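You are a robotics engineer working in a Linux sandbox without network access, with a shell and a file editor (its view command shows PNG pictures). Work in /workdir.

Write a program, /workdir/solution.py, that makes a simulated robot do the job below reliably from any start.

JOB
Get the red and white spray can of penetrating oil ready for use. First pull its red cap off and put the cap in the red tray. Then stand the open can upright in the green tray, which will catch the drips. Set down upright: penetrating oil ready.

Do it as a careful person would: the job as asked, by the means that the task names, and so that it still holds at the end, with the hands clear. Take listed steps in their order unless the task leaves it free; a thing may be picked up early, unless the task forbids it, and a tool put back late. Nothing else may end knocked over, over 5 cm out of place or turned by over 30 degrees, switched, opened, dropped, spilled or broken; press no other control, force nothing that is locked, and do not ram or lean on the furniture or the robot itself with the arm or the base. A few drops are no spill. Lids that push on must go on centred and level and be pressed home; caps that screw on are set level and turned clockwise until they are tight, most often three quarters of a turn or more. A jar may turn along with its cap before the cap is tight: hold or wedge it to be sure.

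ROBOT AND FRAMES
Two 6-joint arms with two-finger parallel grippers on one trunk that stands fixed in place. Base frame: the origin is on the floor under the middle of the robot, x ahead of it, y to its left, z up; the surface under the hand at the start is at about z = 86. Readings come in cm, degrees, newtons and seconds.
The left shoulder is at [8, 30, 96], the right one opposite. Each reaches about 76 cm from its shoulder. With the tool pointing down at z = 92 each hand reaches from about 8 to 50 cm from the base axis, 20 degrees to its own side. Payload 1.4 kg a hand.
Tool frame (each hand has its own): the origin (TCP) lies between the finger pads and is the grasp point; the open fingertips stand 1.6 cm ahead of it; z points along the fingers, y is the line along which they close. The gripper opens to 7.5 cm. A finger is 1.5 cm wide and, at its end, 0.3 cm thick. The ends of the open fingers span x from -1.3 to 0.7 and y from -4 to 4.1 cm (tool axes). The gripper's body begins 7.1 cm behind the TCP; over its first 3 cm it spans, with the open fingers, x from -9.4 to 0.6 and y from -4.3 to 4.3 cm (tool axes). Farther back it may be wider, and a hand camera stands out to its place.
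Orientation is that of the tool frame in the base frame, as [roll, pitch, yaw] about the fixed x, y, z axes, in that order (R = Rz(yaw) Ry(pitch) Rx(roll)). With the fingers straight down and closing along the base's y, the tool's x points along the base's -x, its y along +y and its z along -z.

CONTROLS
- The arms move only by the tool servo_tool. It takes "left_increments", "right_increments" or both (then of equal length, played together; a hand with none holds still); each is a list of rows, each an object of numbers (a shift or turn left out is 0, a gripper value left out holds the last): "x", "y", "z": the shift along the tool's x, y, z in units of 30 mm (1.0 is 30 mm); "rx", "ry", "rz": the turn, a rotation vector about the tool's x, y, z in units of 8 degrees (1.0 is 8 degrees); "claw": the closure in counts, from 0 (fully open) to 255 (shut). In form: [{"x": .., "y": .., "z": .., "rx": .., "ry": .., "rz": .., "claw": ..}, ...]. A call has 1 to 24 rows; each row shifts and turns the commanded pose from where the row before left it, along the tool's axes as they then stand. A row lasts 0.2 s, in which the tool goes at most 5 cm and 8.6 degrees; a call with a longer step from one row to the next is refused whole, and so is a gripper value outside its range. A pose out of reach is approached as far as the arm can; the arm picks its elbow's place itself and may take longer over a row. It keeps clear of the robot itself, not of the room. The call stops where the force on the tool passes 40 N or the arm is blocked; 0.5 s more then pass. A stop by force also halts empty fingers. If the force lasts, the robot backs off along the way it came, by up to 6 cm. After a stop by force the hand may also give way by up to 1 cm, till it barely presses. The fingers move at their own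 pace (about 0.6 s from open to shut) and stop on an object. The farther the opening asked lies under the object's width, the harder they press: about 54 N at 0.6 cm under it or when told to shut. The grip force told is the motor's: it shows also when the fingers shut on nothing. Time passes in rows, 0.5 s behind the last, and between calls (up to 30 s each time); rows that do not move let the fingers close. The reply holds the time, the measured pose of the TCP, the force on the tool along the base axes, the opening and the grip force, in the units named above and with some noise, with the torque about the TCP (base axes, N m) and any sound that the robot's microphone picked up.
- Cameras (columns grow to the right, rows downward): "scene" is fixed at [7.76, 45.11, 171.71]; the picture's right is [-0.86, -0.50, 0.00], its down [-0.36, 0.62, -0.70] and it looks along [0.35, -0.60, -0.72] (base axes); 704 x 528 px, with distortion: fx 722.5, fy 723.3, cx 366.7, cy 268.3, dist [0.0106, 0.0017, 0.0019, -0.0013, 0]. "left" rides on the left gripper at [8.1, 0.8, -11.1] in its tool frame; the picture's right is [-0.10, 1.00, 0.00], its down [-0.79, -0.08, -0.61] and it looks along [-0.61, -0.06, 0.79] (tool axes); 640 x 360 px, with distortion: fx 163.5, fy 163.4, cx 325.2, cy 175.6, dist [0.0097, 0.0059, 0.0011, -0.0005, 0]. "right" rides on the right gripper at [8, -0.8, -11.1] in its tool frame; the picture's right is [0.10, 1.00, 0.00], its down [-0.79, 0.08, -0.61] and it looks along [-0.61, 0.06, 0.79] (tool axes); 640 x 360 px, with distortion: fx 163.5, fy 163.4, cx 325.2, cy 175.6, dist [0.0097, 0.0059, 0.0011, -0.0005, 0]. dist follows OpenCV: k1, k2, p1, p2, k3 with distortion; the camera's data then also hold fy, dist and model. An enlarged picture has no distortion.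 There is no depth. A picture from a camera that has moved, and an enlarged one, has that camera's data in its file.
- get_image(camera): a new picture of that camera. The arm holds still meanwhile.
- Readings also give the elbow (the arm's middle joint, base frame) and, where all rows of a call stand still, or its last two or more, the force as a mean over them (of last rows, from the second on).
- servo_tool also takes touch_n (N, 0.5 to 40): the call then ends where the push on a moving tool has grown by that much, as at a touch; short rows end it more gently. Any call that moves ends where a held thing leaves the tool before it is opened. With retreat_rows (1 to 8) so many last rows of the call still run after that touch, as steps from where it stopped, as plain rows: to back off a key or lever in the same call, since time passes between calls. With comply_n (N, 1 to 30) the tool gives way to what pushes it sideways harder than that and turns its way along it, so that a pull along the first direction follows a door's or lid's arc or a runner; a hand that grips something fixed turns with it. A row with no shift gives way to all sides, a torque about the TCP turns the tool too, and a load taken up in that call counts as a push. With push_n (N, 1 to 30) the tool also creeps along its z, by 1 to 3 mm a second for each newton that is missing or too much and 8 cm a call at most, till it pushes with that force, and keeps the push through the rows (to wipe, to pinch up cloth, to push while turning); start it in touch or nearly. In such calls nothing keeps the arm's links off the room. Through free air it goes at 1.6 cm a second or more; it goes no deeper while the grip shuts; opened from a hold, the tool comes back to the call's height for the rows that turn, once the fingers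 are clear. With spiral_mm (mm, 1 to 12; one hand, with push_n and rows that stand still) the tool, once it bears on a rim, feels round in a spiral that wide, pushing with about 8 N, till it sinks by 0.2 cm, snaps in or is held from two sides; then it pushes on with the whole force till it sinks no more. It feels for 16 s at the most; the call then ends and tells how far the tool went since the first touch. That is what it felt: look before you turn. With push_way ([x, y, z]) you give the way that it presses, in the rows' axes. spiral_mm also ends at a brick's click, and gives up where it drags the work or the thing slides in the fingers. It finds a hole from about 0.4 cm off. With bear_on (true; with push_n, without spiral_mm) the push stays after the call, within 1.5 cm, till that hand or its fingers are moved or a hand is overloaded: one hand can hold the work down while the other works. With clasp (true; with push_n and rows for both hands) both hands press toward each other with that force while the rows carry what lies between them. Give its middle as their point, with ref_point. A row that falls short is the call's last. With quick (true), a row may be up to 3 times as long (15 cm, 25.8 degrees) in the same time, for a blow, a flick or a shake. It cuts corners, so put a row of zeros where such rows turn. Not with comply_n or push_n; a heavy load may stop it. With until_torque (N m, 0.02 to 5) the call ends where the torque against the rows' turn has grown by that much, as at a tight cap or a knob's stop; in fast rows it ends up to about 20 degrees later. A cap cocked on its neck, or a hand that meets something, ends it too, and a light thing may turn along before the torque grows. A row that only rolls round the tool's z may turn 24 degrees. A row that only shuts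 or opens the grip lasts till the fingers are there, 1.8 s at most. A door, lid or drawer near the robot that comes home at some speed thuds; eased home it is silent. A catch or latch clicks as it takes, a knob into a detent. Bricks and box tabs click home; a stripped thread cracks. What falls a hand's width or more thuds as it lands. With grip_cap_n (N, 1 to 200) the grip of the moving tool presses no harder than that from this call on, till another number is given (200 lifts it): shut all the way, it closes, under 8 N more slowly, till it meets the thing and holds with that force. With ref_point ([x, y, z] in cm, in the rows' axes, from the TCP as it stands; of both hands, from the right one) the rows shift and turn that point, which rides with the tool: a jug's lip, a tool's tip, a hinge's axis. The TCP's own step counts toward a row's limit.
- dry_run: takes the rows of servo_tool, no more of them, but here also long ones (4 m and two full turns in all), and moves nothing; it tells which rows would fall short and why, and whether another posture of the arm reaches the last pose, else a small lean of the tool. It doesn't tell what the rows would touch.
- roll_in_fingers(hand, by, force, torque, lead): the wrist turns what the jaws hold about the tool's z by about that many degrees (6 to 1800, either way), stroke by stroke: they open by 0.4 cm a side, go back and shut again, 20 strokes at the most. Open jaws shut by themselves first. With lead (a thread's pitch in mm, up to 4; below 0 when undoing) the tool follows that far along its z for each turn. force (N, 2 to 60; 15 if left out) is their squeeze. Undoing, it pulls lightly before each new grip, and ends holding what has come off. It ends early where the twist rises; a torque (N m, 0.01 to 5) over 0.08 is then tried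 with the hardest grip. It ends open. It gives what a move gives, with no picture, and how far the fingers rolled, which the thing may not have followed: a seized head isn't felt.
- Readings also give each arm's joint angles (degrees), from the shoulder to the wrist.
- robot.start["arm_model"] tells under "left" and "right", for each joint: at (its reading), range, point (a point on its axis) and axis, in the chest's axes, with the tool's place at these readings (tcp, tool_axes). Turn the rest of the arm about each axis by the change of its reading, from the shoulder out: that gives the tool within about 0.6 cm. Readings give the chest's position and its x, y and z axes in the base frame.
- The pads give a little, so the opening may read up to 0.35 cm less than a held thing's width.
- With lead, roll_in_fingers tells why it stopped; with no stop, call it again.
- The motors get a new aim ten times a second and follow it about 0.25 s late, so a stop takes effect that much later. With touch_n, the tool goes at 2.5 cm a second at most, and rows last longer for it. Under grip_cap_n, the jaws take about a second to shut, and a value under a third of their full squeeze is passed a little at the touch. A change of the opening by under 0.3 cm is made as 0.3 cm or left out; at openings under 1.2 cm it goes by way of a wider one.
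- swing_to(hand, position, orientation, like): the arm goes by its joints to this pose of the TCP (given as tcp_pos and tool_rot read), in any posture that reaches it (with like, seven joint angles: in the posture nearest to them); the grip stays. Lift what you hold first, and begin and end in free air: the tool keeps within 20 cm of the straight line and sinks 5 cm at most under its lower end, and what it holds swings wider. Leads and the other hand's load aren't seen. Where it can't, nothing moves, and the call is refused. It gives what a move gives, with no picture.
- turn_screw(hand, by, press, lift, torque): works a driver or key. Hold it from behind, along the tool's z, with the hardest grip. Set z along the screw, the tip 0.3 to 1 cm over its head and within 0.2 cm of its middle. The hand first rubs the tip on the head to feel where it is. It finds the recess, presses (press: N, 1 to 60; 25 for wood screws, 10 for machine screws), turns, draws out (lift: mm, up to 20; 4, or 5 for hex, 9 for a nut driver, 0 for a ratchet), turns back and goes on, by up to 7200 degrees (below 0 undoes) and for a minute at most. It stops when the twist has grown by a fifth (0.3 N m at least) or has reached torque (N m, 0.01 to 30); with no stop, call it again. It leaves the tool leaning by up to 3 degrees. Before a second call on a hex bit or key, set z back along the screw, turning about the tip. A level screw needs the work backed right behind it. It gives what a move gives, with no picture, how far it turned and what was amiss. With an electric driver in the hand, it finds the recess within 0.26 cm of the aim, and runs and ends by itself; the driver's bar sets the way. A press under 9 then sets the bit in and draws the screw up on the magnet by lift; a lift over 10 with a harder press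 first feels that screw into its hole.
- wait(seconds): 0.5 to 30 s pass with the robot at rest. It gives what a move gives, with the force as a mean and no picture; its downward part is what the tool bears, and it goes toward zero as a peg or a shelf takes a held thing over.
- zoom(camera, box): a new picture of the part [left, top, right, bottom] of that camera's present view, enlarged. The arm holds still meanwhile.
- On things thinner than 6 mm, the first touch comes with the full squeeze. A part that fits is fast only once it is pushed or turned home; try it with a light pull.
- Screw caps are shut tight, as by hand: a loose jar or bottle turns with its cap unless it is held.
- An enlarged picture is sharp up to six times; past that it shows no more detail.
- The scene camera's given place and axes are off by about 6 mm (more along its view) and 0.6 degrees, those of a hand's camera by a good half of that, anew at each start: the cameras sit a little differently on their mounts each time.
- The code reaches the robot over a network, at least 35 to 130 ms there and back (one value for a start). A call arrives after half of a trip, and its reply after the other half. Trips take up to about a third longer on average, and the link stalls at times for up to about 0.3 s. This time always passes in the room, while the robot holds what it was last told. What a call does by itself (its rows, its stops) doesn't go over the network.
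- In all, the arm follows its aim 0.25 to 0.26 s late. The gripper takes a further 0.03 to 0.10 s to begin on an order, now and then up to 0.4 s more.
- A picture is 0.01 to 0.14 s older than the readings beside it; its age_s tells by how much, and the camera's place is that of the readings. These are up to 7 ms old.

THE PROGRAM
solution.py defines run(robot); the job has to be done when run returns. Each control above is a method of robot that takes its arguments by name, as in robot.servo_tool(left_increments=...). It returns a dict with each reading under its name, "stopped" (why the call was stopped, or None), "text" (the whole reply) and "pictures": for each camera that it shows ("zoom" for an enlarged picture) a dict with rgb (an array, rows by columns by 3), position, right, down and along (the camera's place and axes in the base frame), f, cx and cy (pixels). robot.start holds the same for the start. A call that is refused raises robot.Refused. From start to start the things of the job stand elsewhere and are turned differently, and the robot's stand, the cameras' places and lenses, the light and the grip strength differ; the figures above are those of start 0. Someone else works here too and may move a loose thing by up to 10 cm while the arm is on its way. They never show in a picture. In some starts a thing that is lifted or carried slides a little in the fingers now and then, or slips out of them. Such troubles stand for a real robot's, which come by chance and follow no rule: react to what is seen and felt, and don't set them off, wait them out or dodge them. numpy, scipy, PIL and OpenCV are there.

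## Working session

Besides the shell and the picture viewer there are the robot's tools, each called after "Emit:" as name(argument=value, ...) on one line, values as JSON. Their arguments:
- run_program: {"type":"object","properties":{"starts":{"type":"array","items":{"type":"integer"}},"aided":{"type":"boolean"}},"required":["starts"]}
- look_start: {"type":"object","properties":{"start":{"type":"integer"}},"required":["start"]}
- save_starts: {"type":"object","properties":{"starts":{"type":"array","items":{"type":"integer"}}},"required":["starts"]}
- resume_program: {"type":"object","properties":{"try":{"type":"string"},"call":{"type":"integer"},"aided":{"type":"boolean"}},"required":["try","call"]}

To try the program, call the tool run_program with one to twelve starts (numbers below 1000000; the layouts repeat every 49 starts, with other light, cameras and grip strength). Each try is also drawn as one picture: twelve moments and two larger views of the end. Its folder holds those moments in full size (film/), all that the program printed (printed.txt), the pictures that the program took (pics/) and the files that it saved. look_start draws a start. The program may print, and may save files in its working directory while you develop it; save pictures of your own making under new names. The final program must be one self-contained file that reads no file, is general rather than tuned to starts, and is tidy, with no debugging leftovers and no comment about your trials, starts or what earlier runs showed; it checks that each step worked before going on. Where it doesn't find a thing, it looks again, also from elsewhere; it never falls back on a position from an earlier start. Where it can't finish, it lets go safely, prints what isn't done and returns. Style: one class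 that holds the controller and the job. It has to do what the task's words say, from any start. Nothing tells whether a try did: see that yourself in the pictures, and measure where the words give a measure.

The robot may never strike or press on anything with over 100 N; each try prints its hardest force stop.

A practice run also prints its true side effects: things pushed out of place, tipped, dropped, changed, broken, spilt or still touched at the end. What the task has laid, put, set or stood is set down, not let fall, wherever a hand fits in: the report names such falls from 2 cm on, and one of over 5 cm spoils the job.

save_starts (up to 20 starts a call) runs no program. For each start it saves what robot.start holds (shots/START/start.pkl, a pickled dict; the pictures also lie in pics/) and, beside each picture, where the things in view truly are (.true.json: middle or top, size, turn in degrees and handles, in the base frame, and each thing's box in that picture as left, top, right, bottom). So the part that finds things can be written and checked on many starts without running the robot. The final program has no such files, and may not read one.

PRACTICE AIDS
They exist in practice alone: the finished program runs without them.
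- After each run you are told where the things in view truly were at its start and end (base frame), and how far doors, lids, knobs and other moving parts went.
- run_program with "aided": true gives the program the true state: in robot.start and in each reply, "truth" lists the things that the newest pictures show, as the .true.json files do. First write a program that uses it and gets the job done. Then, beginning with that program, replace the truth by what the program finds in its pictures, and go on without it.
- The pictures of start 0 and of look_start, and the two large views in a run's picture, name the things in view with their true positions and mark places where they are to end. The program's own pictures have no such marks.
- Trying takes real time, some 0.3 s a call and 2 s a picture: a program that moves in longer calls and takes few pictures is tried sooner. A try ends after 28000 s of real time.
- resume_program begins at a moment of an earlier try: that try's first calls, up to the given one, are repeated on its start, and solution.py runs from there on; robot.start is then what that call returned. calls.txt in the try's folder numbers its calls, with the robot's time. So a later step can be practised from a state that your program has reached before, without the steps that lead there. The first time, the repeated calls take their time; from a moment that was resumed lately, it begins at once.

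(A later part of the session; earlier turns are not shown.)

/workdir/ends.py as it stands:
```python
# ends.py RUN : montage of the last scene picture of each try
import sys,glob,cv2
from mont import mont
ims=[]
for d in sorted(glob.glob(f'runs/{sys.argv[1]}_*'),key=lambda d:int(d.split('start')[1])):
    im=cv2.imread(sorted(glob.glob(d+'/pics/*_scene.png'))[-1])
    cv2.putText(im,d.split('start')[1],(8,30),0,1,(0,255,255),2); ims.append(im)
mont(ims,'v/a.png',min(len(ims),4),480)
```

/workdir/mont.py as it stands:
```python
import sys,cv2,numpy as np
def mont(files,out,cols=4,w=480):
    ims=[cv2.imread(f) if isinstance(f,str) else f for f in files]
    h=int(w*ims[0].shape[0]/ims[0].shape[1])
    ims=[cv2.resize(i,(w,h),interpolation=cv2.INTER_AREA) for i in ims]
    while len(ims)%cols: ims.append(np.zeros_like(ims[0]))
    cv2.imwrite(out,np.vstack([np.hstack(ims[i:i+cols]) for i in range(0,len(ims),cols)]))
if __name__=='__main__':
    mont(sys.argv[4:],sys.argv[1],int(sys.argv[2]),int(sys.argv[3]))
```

Emit:
run_program(starts=[21625,21676,21726,21796,21846,21897,21948,21998,22048,22098,22121,22184])

```text
start 21625: the program ran to its end; ended at 145 s after 127 calls; force stops 0; side effects: none; picture: runs/049_start21625/film.png
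truly, at the start (base frame, cm): penetrating oil can middle [52.3, -10.9, 94.1], turned 117.0 degrees; reject tray top [37.9, 13.4, 86.4], turned 109.0 degrees; good tray top [47.7, -29.1, 86.4], turned 7.0 degrees; red reject tray middle [37.9, 13.4, 87.5], turned 109.0 degrees; green pass tray middle [47.7, -29.1, 87.5], turned 7.0 degrees; scorched ring middle [61.0, 11.0, 86.3], turned -90.0 degrees; pliers middle [60.3, -33.2, 86.8], turned -80.0 degrees; yellow clip tray middle [65.0, 47.0, 87.5], turned -90.0 degrees; lid middle [52.3, -10.9, 101.3], turned 117.0 degrees; spring clip middle [68.6, 45.1, 86.6], turned 86.0 degrees; socket screw middle [58.5, 2.9, 86.5], turned -102.0 degrees; spring clip middle [66.8, 49.2, 86.6], turned 91.0 degrees; scorched ring middle [66.0, 9.8, 86.3], turned -90.0 degrees; insulating tape middle [62.0, -46.0, 86.9], turned -90.0 degrees; spring clip middle [68.6, 49.7, 86.6], turned -88.0 degrees; hex key middle [61.0, -10.0, 86.2], turned -82.0 degrees
truly, at the end (base frame, cm): penetrating oil can middle [46.9, -29.5, 94.5], turned 131.0 degrees; reject tray top [38.1, 13.0, 86.4], turned 109.0 degrees; good tray top [47.7, -29.2, 86.4], turned 7.0 degrees; lid middle [38.2, 12.9, 88.7], turned -159.0 degrees; green pass tray middle [47.7, -29.2, 87.5], turned 7.0 degrees; red reject tray middle [38.1, 13.0, 87.5], turned 109.0 degrees; pliers middle [60.3, -33.2, 86.8], turned -80.0 degrees; insulating tape middle [62.0, -46.0, 86.9], turned -90.0 degrees; hex key middle [61.0, -10.0, 86.2], turned -82.0 degrees; scorched ring middle [61.0, 11.0, 86.3], turned -90.0 degrees
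truly, parts that move: gauge plunger slides from 0 (shut) to 40 (open) mm: -0 at the start, -0 to -0 on the way, -0 at the end; throttle knob turns from -90 (shut) to 90 (open) degrees: 90 at the start, 90 to 90 on the way, 90 at the end
Penetrating oil ready.

start 21676: the program ran to its end; ended at 148 s after 128 calls; force stops 0; side effects: none; picture: runs/049_start21676/film.png
truly, at the start (base frame, cm): penetrating oil can middle [57.5, -5.0, 94.1], turned 9.0 degrees; reject tray top [59.5, 18.7, 86.4], turned 149.0 degrees; good tray top [47.0, -24.8, 86.4], turned 66.0 degrees; green pass tray middle [47.0, -24.8, 87.5], turned 66.0 degrees; red reject tray middle [59.5, 18.7, 87.5], turned 149.0 degrees; scorched ring middle [71.0, 11.0, 86.3], turned -90.0 degrees; pliers middle [70.3, -33.2, 86.8], turned -80.0 degrees; lid middle [57.5, -5.0, 101.3], turned 9.0 degrees; yellow clip tray middle [75.0, 47.0, 87.5], turned -90.0 degrees; socket screw middle [68.5, 2.9, 86.5], turned -102.0 degrees; scorched ring middle [76.0, 9.8, 86.3], turned -90.0 degrees; hex key middle [71.0, -10.0, 86.2], turned -82.0 degrees; insulating tape middle [72.0, -46.0, 86.9], turned -90.0 degrees; socket screw middle [77.2, 4.8, 86.5], turned -21.0 degrees; socket screw middle [73.7, 0.4, 86.5], turned -66.0 degrees
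truly, at the end (base frame, cm): penetrating oil can middle [48.1, -25.0, 94.5], turned 25.0 degrees; reject tray top [59.7, 18.6, 86.4], turned 149.0 degrees; good tray top [47.4, -24.7, 86.4], turned 66.0 degrees; green pass tray middle [47.4, -24.7, 87.5], turned 66.0 degrees; lid middle [60.0, 18.1, 88.7], turned 112.0 degrees; red reject tray middle [59.7, 18.6, 87.5], turned 149.0 degrees
truly, parts that move: clip feeder switch turns from -22 (shut) to 22 (open) degrees: -22 at the start, -22 to -22 on the way, -22 at the end
Penetrating oil ready.

start 21726: the program ran to its end; ended at 152 s after 125 calls; force stops 0; side effects: none; picture: runs/049_start21726/film.png
truly, at the start (base frame, cm): penetrating oil can middle [53.5, -8.1, 94.1], turned 30.0 degrees; reject tray top [52.4, 30.8, 86.4], turned -25.0 degrees; good tray top [67.0, -17.5, 86.4], turned 178.0 degrees; red reject tray middle [52.4, 30.8, 87.5], turned -25.0 degrees; lid middle [53.5, -8.1, 101.3], turned 30.0 degrees; green pass tray middle [67.0, -17.5, 87.5], turned 178.0 degrees; pliers middle [75.3, -33.2, 86.8], turned -80.0 degrees; hex key middle [76.0, -10.0, 86.2], turned -82.0 degrees; insulating tape middle [77.0, -46.0, 86.9], turned -90.0 degrees; scorched ring middle [76.0, 11.0, 86.3], turned -90.0 degrees; socket screw middle [73.5, 2.9, 86.5], turned -102.0 degrees; yellow clip tray middle [80.0, 47.0, 87.5], turned -90.0 degrees
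truly, at the end (base frame, cm): penetrating oil can middle [67.2, -17.4, 94.5], turned 25.0 degrees; reject tray top [52.7, 30.5, 86.4], turned -24.0 degrees; good tray top [67.2, -17.4, 86.4], turned 177.0 degrees; lid middle [52.8, 31.1, 88.7], turned 88.0 degrees; red reject tray middle [52.7, 30.5, 87.5], turned -24.0 degrees
truly, parts that move: hand valve lever turns from -20 (shut) to 20 (open) degrees: -20 at the start, -20 to -20 on the way, -20 at the end; throttle knob turns from -90 (shut) to 90 (open) degrees: 90 at the start, 90 to 90 on the way, 90 at the end
Penetrating oil ready.

start 21796: the program ran to its end; ended at 143 s after 119 calls; force stops 0; side effects: none; picture: runs/049_start21796/film.png
truly, at the start (base frame, cm): penetrating oil can middle [46.3, -3.2, 94.1], turned 164.0 degrees; reject tray top [51.7, 15.3, 86.4], turned -157.0 degrees; good tray top [47.3, -21.2, 86.4], turned 52.0 degrees; green pass tray middle [47.3, -21.2, 87.5], turned 52.0 degrees; red reject tray middle [51.7, 15.3, 87.5], turned -157.0 degrees; pliers middle [65.3, -33.2, 86.8], turned -80.0 degrees; lid middle [46.3, -3.2, 101.3], turned 164.0 degrees; insulating tape middle [67.0, -46.0, 86.9], turned -90.0 degrees; hex key middle [66.0, -10.0, 86.2], turned -82.0 degrees; scorched ring middle [66.0, 11.0, 86.3], turned -90.0 degrees; yellow clip tray middle [70.0, 47.0, 87.5], turned -90.0 degrees; steel setting disc middle [75.0, -35.0, 86.5], turned -90.0 degrees; spanner middle [72.0, -14.0, 86.4], turned -94.0 degrees; socket screw middle [63.5, 2.9, 86.5], turned -102.0 degrees; scorched ring middle [71.0, 9.8, 86.3], turned -90.0 degrees; spring clip middle [73.6, 49.7, 86.6], turned -88.0 degrees
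truly, at the end (base frame, cm): penetrating oil can middle [48.2, -21.2, 94.5], turned 154.0 degrees; reject tray top [51.9, 15.1, 86.4], turned -157.0 degrees; good tray top [47.7, -21.1, 86.4], turned 53.0 degrees; green pass tray middle [47.7, -21.1, 87.5], turned 53.0 degrees; lid middle [52.0, 14.8, 88.7], turned -154.0 degrees; red reject tray middle [51.9, 15.1, 87.5], turned -157.0 degrees; pliers middle [65.3, -33.2, 86.8], turned -80.0 degrees
truly, parts that move: parts scale tare button slides from 0 (shut) to 2 (open) mm: -0 at the start, -0 to -0 on the way, -0 at the end
Penetrating oil ready.

start 21846: the program ran to its end; ended at 140 s after 121 calls; force stops 0; side effects: none; picture: runs/049_start21846/film.png
truly, at the start (base frame, cm): penetrating oil can middle [46.2, 2.7, 94.1], turned -34.0 degrees; reject tray top [50.9, 30.8, 86.4], turned 68.0 degrees; good tray top [42.5, -24.9, 86.4], turned 87.0 degrees; green pass tray middle [42.5, -24.9, 87.5], turned 87.0 degrees; red reject tray middle [50.9, 30.8, 87.5], turned 68.0 degrees; pliers middle [65.3, -33.2, 86.8], turned -80.0 degrees; lid middle [46.2, 2.7, 101.3], turned -34.0 degrees; insulating tape middle [67.0, -46.0, 86.9], turned -90.0 degrees; hex key middle [66.0, -10.0, 86.2], turned -82.0 degrees; scorched ring middle [66.0, 11.0, 86.3], turned -90.0 degrees; yellow clip tray middle [70.0, 47.0, 87.5], turned -90.0 degrees; steel setting disc middle [75.0, -35.0, 86.5], turned -90.0 degrees; spanner middle [72.0, -14.0, 86.4], turned -94.0 degrees; socket screw middle [63.5, 2.9, 86.5], turned -102.0 degrees; scorched ring middle [71.0, 9.8, 86.3], turned -90.0 degrees; socket screw middle [72.2, 4.8, 86.5], turned -21.0 degrees
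truly, at the end (base frame, cm): penetrating oil can middle [43.1, -25.1, 94.5], turned -69.0 degrees; reject tray top [51.2, 30.5, 86.4], turned 68.0 degrees; good tray top [43.2, -24.7, 86.4], turned 87.0 degrees; green pass tray middle [43.2, -24.7, 87.5], turned 87.0 degrees; lid middle [51.1, 30.0, 88.7], turned 18.0 degrees; red reject tray middle [51.2, 30.5, 87.5], turned 68.0 degrees; pliers middle [65.3, -33.2, 86.8], turned -80.0 degrees
Penetrating oil ready.

start 21897: the program ran to its end; ended at 167 s after 134 calls; force stops 0; side effects: none; picture: runs/049_start21897/film.png
truly, at the start (base frame, cm): penetrating oil can middle [47.6, 6.6, 94.1], turned 145.0 degrees; reject tray top [53.6, 25.3, 86.4], turned -57.0 degrees; good tray top [46.2, -6.0, 86.4], turned -82.0 degrees; red reject tray middle [53.6, 25.3, 87.5], turned -57.0 degrees; pliers middle [65.3, -28.2, 86.8], turned -80.0 degrees; green pass tray middle [46.2, -6.0, 87.5], turned -82.0 degrees; lid middle [47.6, 6.6, 101.3], turned 145.0 degrees; insulating tape middle [67.0, -41.0, 86.9], turned -90.0 degrees; scorched ring middle [66.0, 16.0, 86.3], turned -90.0 degrees; socket screw middle [63.5, 7.9, 86.5], turned -102.0 degrees; scorched ring middle [71.0, 14.8, 86.3], turned -90.0 degrees; hex key middle [66.0, -5.0, 86.2], turned -82.0 degrees; steel setting disc middle [75.0, -30.0, 86.5], turned -90.0 degrees; yellow clip tray middle [70.0, 52.0, 87.5], turned -90.0 degrees; socket screw middle [68.7, 5.4, 86.5], turned -66.0 degrees; socket screw middle [72.2, 9.8, 86.5], turned -21.0 degrees
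truly, at the end (base frame, cm): penetrating oil can middle [46.9, -5.8, 94.5], turned -165.0 degrees; reject tray top [53.9, 25.1, 86.4], turned -57.0 degrees; lid middle [54.6, 24.9, 88.7], turned -118.0 degrees; red reject tray middle [53.9, 25.1, 87.5], turned -57.0 degrees; green pass tray middle [46.4, -5.8, 87.5], turned -82.0 degrees; pliers middle [65.3, -28.2, 86.8], turned -80.0 degrees
truly, parts that move: parts scale tare button slides from 0 (shut) to 2 (open) mm: -0 at the start, -0 to -0 on the way, -0 at the end; clip feeder speed dial turns from -120 (shut) to 120 (open) degrees: 0 at the start, 0 to 0 on the way, 0 at the end; clip feeder switch turns from -22 (shut) to 22 (open) degrees: -22 at the start, -22 to -22 on the way, -22 at the end; blue release sleeve slides from 0 (shut) to 5 (open) mm: -0 at the start, -0 to -0 on the way, -0 at the end
Penetrating oil ready.

start 21948: the program ran to its end; ended at 136 s after 111 calls; force stops 0; side effects: none; picture: runs/049_start21948/film.png
truly, at the start (base frame, cm): penetrating oil can middle [47.1, -0.1, 94.1], turned 20.0 degrees; reject tray top [45.1, 14.5, 86.4], turned 44.0 degrees; good tray top [51.3, -21.0, 86.4], turned -124.0 degrees; green pass tray middle [51.3, -21.0, 87.5], turned -124.0 degrees; red reject tray middle [45.1, 14.5, 87.5], turned 44.0 degrees; pliers middle [65.3, -33.2, 86.8], turned -80.0 degrees; insulating tape middle [67.0, -46.0, 86.9], turned -90.0 degrees; hex key middle [66.0, -10.0, 86.2], turned -82.0 degrees; scorched ring middle [66.0, 11.0, 86.3], turned -90.0 degrees; lid middle [47.1, -0.1, 101.3], turned 20.0 degrees; yellow clip tray middle [70.0, 47.0, 87.5], turned -90.0 degrees; socket screw middle [63.5,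 2.9, 86.5], turned -102.0 degrees; steel setting disc middle [75.0, -35.0, 86.5], turned -90.0 degrees; spanner middle [72.0, -14.0, 86.4], turned -94.0 degrees; spring clip middle [73.6, 45.1, 86.6], turned 86.0 degrees; scorched ring middle [71.0, 9.8, 86.3], turned -90.0 degrees
truly, at the end (base frame, cm): penetrating oil can middle [51.9, -21.2, 94.5], turned 4.0 degrees; reject tray top [45.3, 14.3, 86.4], turned 44.0 degrees; good tray top [51.7, -20.9, 86.4], turned -124.0 degrees; lid middle [45.2, 13.7, 88.7], turned 52.0 degrees; red reject tray middle [45.3, 14.3, 87.5], turned 44.0 degrees; green pass tray middle [51.7, -20.9, 87.5], turned -124.0 degrees; pliers middle [65.3, -33.2, 86.8], turned -80.0 degrees
truly, parts that move: gauge plunger slides from 0 (shut) to 40 (open) mm: -0 at the start, -0 to -0 on the way, -0 at the end
Penetrating oil ready.

start 21998: the program ran to its end; ended at 144 s after 122 calls; force stops 0; side effects: none; picture: runs/049_start21998/film.png
truly, at the start (base frame, cm): penetrating oil can middle [54.6, -5.4, 94.1], turned 129.0 degrees; reject tray top [43.4, 10.8, 86.4], turned 135.0 degrees; good tray top [51.9, -20.1, 86.4], turned -29.0 degrees; green pass tray middle [51.9, -20.1, 87.5], turned -29.0 degrees; red reject tray middle [43.4, 10.8, 87.5], turned 135.0 degrees; pliers middle [65.3, -33.2, 86.8], turned -80.0 degrees; insulating tape middle [67.0, -46.0, 86.9], turned -90.0 degrees; lid middle [54.6, -5.4, 101.3], turned 129.0 degrees; hex key middle [66.0, -10.0, 86.2], turned -82.0 degrees; scorched ring middle [66.0, 11.0, 86.3], turned -90.0 degrees; yellow clip tray middle [70.0, 47.0, 87.5], turned -90.0 degrees; spring clip middle [71.8, 44.8, 86.6], turned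 -87.0 degrees; socket screw middle [63.5, 2.9, 86.5], turned -102.0 degrees; spanner middle [72.0, -14.0, 86.4], turned -94.0 degrees; spring clip middle [73.6, 45.1, 86.6], turned 86.0 degrees; spring clip middle [71.8, 49.2, 86.6], turned 91.0 degrees
truly, at the end (base frame, cm): penetrating oil can middle [52.2, -20.2, 94.5], turned 149.0 degrees; reject tray top [43.5, 10.1, 86.4], turned 135.0 degrees; good tray top [52.2, -19.9, 86.4], turned -29.0 degrees; lid middle [42.9, 9.9, 88.7], turned -171.0 degrees; red reject tray middle [43.5, 10.1, 87.5], turned 135.0 degrees; green pass tray middle [52.2, -19.9, 87.5], turned -29.0 degrees; pliers middle [65.3, -33.2, 86.8], turned -80.0 degrees
truly, parts that move: gauge plunger slides from 0 (shut) to 40 (open) mm: -0 at the start, -0 to -0 on the way, -0 at the end
Penetrating oil ready.

start 22048: the program ran to its end; ended at 150 s after 124 calls; force stops 0; side effects: none; picture: runs/049_start22048/film.png
truly, at the start (base frame, cm): penetrating oil can middle [45.0, -8.8, 94.1], turned -65.0 degrees; reject tray top [55.9, 14.7, 86.4], turned -85.0 degrees; good tray top [47.4, -25.8, 86.4], turned -89.0 degrees; green pass tray middle [47.4, -25.8, 87.5], turned -89.0 degrees; red reject tray middle [55.9, 14.7, 87.5], turned -85.0 degrees; lid middle [45.0, -8.8, 101.3], turned -65.0 degrees; yellow clip tray middle [70.0, 42.0, 87.5], turned -90.0 degrees; pliers middle [65.3, -38.2, 86.8], turned -80.0 degrees; scorched ring middle [66.0, 6.0, 86.3], turned -90.0 degrees; hex key middle [66.0, -15.0, 86.2], turned -82.0 degrees; socket screw middle [63.5, -2.1, 86.5], turned -102.0 degrees; scorched ring middle [71.0, 4.8, 86.3], turned -90.0 degrees; blue ring tray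 middle [70.0, 57.0, 87.7], turned -90.0 degrees; insulating tape middle [67.0, -51.0, 86.9], turned -90.0 degrees; seal ring middle [72.3, 56.9, 86.7], turned -80.0 degrees; spanner middle [72.0, -19.0, 86.4], turned -94.0 degrees
truly, at the end (base frame, cm): penetrating oil can middle [48.4, -25.7, 94.5], turned -76.0 degrees; reject tray top [56.1, 14.5, 86.4], turned -85.0 degrees; good tray top [48.0, -25.7, 86.4], turned -89.0 degrees; green pass tray middle [48.0, -25.7, 87.5], turned -89.0 degrees; lid middle [56.4, 14.0, 88.7], turned -10.0 degrees; red reject tray middle [56.1, 14.5, 87.5], turned -85.0 degrees; pliers middle [65.3, -38.2, 86.8], turned -80.0 degrees
truly, parts that move: blue release sleeve slides from 0 (shut) to 5 (open) mm: -0 at the start, -0 to -0 on the way, -0 at the end; clip feeder switch turns from -22 (shut) to 22 (open) degrees: -22 at the start, -22 to -22 on the way, -22 at the end; ring feeder switch turns from -22 (shut) to 22 (open) degrees: -22 at the start, -22 to -22 on the way, -22 at the end; clip feeder speed dial turns from -120 (shut) to 120 (open) degrees: 0 at the start, 0 to 0 on the way, 0 at the end
Penetrating oil ready.

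start 22098: the program ran to its end; ended at 146 s after 120 calls; force stops 0; side effects: none; picture: runs/049_start22098/film.png
truly, at the start (base frame, cm): penetrating oil can middle [47.9, -7.3, 94.1], turned 96.0 degrees; reject tray top [54.9, 28.5, 86.4], turned 45.0 degrees; good tray top [61.6, -17.3, 86.4], turned 138.0 degrees; red reject tray middle [54.9, 28.5, 87.5], turned 45.0 degrees; green pass tray middle [61.6, -17.3, 87.5], turned 138.0 degrees; lid middle [47.9, -7.3, 101.3], turned 96.0 degrees; pliers middle [75.3, -33.2, 86.8], turned -80.0 degrees; hex key middle [76.0, -10.0, 86.2], turned -82.0 degrees; insulating tape middle [77.0, -46.0, 86.9], turned -90.0 degrees; scorched ring middle [76.0, 11.0, 86.3], turned -90.0 degrees; socket screw middle [73.5, 2.9, 86.5], turned -102.0 degrees; yellow clip tray middle [80.0, 47.0, 87.5], turned -90.0 degrees; spanner middle [82.0, -14.0, 86.4], turned -94.0 degrees
truly, at the end (base frame, cm): penetrating oil can middle [61.6, -16.3, 94.5], turned 91.0 degrees; reject tray top [55.2, 28.2, 86.4], turned 46.0 degrees; lid middle [55.7, 28.0, 88.7], turned 147.0 degrees; red reject tray middle [55.2, 28.2, 87.5], turned 46.0 degrees; green pass tray middle [61.7, -17.2, 87.5], turned 138.0 degrees
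Penetrating oil ready.

start 22121: the program ran to its end; ended at 158 s after 132 calls; force stops 0; side effects: none; picture: runs/049_start22121/film.png
truly, at the start (base frame, cm): penetrating oil can middle [64.6, 8.6, 94.1], turned -163.0 degrees; reject tray top [72.6, 21.7, 86.4], turned 47.0 degrees; good tray top [60.0, -15.5, 86.4], turned 72.0 degrees; green pass tray middle [60.0, -15.5, 87.5], turned 72.0 degrees; red reject tray middle [72.6, 21.7, 87.5], turned 47.0 degrees; lid middle [64.6, 8.6, 101.3], turned -163.0 degrees; pliers middle [85.3, -33.2, 86.8], turned -80.0 degrees
truly, at the end (base frame, cm): penetrating oil can middle [60.4, -15.0, 94.5], turned -131.0 degrees; reject tray top [72.6, 21.7, 86.4], turned 47.0 degrees; good tray top [60.1, -15.5, 86.4], turned 72.0 degrees; green pass tray middle [60.1, -15.5, 87.5], turned 72.0 degrees
truly, parts that move: clip feeder switch turns from -22 (shut) to 22 (open) degrees: -22 at the start, -22 to -22 on the way, -22 at the end; clip feeder speed dial turns from -120 (shut) to 120 (open) degrees: 0 at the start, 0 to 0 on the way, 0 at the end
Penetrating oil ready.

start 22184: the program ran to its end; ended at 156 s after 123 calls; force stops 0; side effects: none; picture: runs/049_start22184/film.png
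truly, at the start (base frame, cm): penetrating oil can middle [48.1, -2.8, 94.1], turned -100.0 degrees; reject tray top [72.1, 22.4, 86.4], turned -43.0 degrees; good tray top [62.1, -21.1, 86.4], turned -11.0 degrees; green pass tray middle [62.1, -21.1, 87.5], turned -11.0 degrees; lid middle [48.1, -2.8, 101.3], turned -100.0 degrees; red reject tray middle [72.1, 22.4, 87.5], turned -43.0 degrees; pliers middle [75.3, -33.2, 86.8], turned -80.0 degrees; spring clip middle [76.5, 44.6, 86.6], turned -85.0 degrees; hex key middle [76.0, -10.0, 86.2], turned -82.0 degrees; insulating tape middle [77.0, -46.0, 86.9], turned -90.0 degrees; scorched ring middle [76.0, 11.0, 86.3], turned -90.0 degrees; spring clip middle [78.2, 44.8, 86.6], turned 88.0 degrees; spring clip middle [76.4, 49.5, 86.6], turned 91.0 degrees; spring clip middle [80.0, 45.0, 86.6], turned -92.0 degrees; socket screw middle [73.5, 2.9, 86.5], turned -102.0 degrees; spring clip middle [78.2, 49.5, 86.6], turned -89.0 degrees
truly, at the end (base frame, cm): penetrating oil can middle [62.2, -21.4, 94.5], turned -118.0 degrees; reject tray top [72.3, 22.6, 86.4], turned -43.0 degrees; good tray top [62.2, -21.0, 86.4], turned -12.0 degrees; green pass tray middle [62.2, -21.0, 87.5], turned -12.0 degrees
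truly, parts that move: hand valve lever turns from -20 (shut) to 20 (open) degrees: -20 at the start, -20 to -20 on the way, -20 at the end; throttle knob turns from -90 (shut) to 90 (open) degrees: 90 at the start, 90 to 90 on the way, 90 at the end; gauge plunger slides from 0 (shut) to 40 (open) mm: -0 at the start, -0 to -0 on the way, -0 at the end; parts scale tare button slides from 0 (shut) to 2 (open) mm: -0 at the start, -0 to -0 on the way, -0 at the end
Penetrating oil ready.
```

```bash
cd /workdir && python ends.py 049 && cmp solution.py solution_final_048.py && cmp solution.py runs/049_start22184/solution.py && echo same; grep -n 'open(\|pickle\|DEBUG\|truth\|self\.log\|^class \|^def \|^import\|^from' solution.py; grep -h '#' solution.py | grep -i 'trial\|start [0-9]\|run[s]\? show\|earlier' ; cat runs/04[89]_*/printed.txt | sort | uniq -c
```

```text
same
11:import cv2
12:import numpy as np
13:from scipy import ndimage
14:from scipy.spatial.transform import Rotation
47:class OilCanJob:
1163:def run(robot):
     24 Penetrating oil ready.
      4 Setback: the load has slid in the right hand.
```

View /workdir/v/a.png

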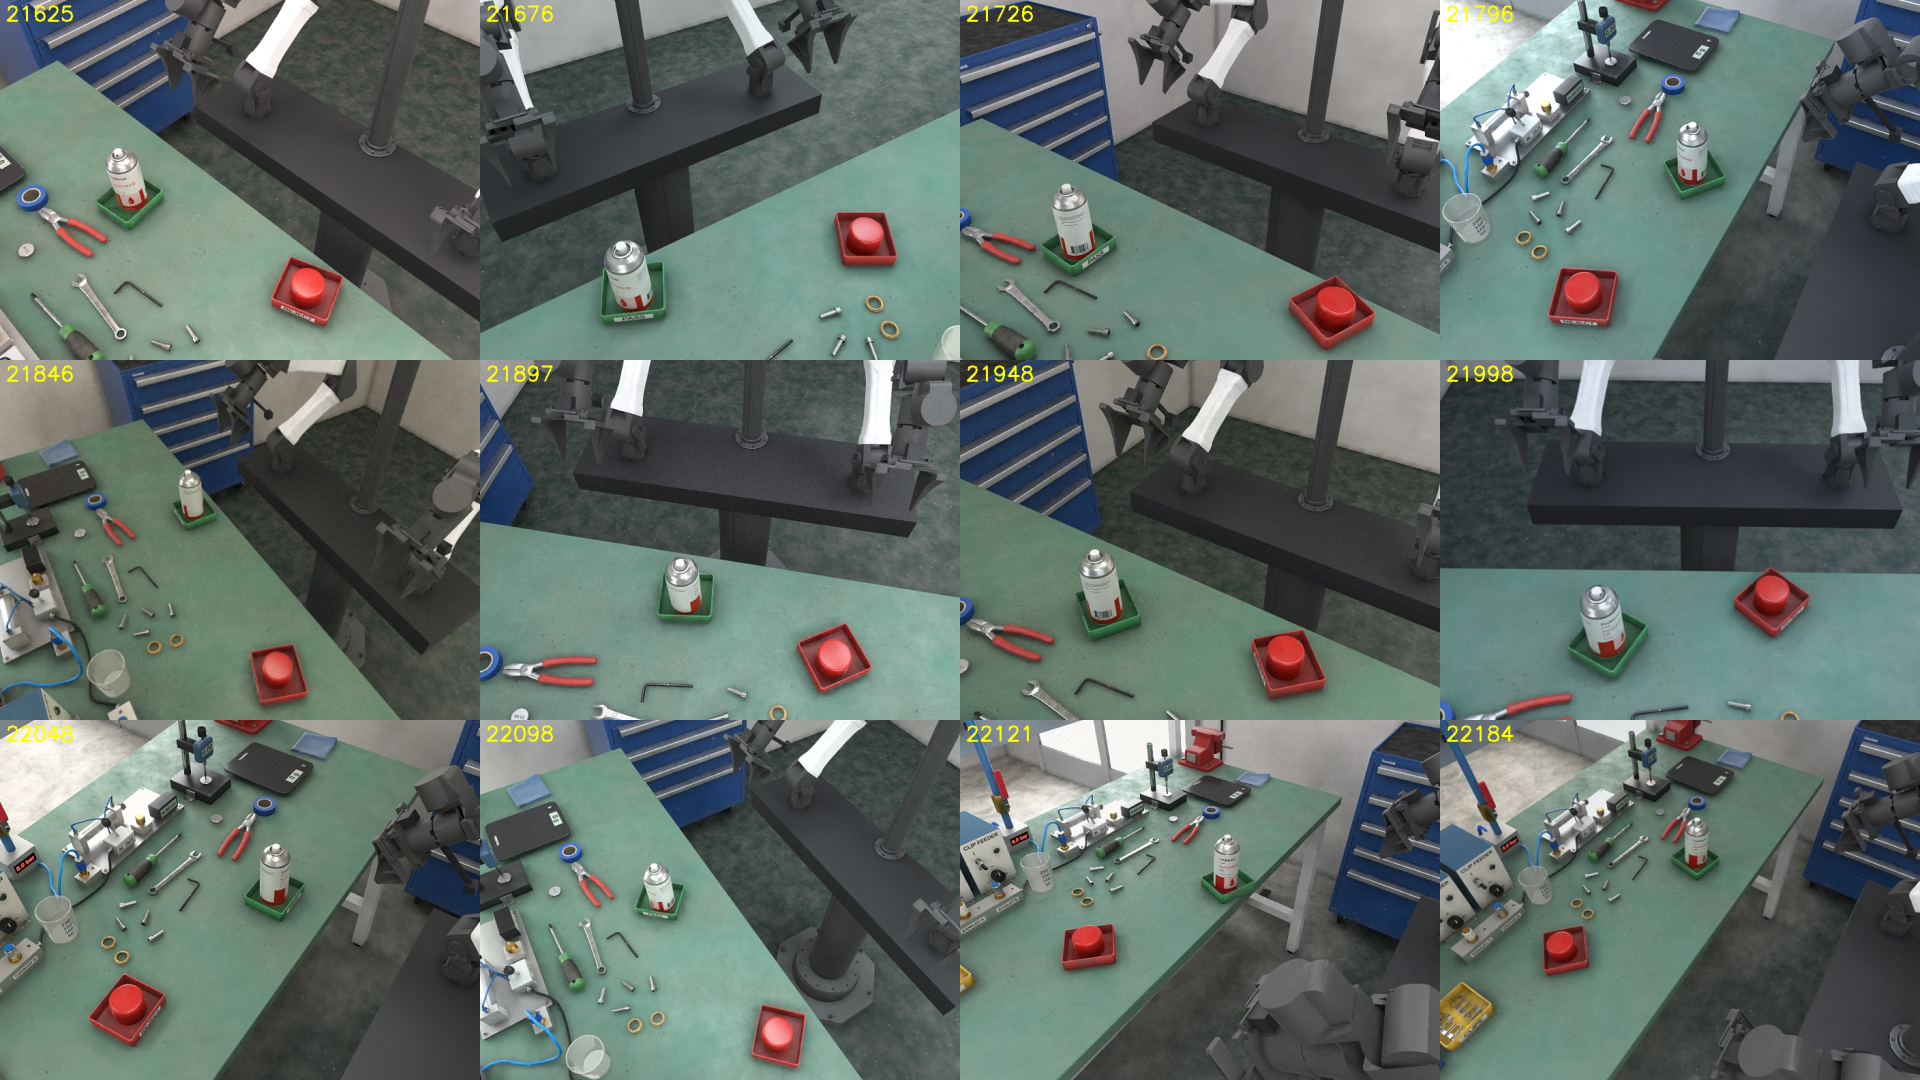

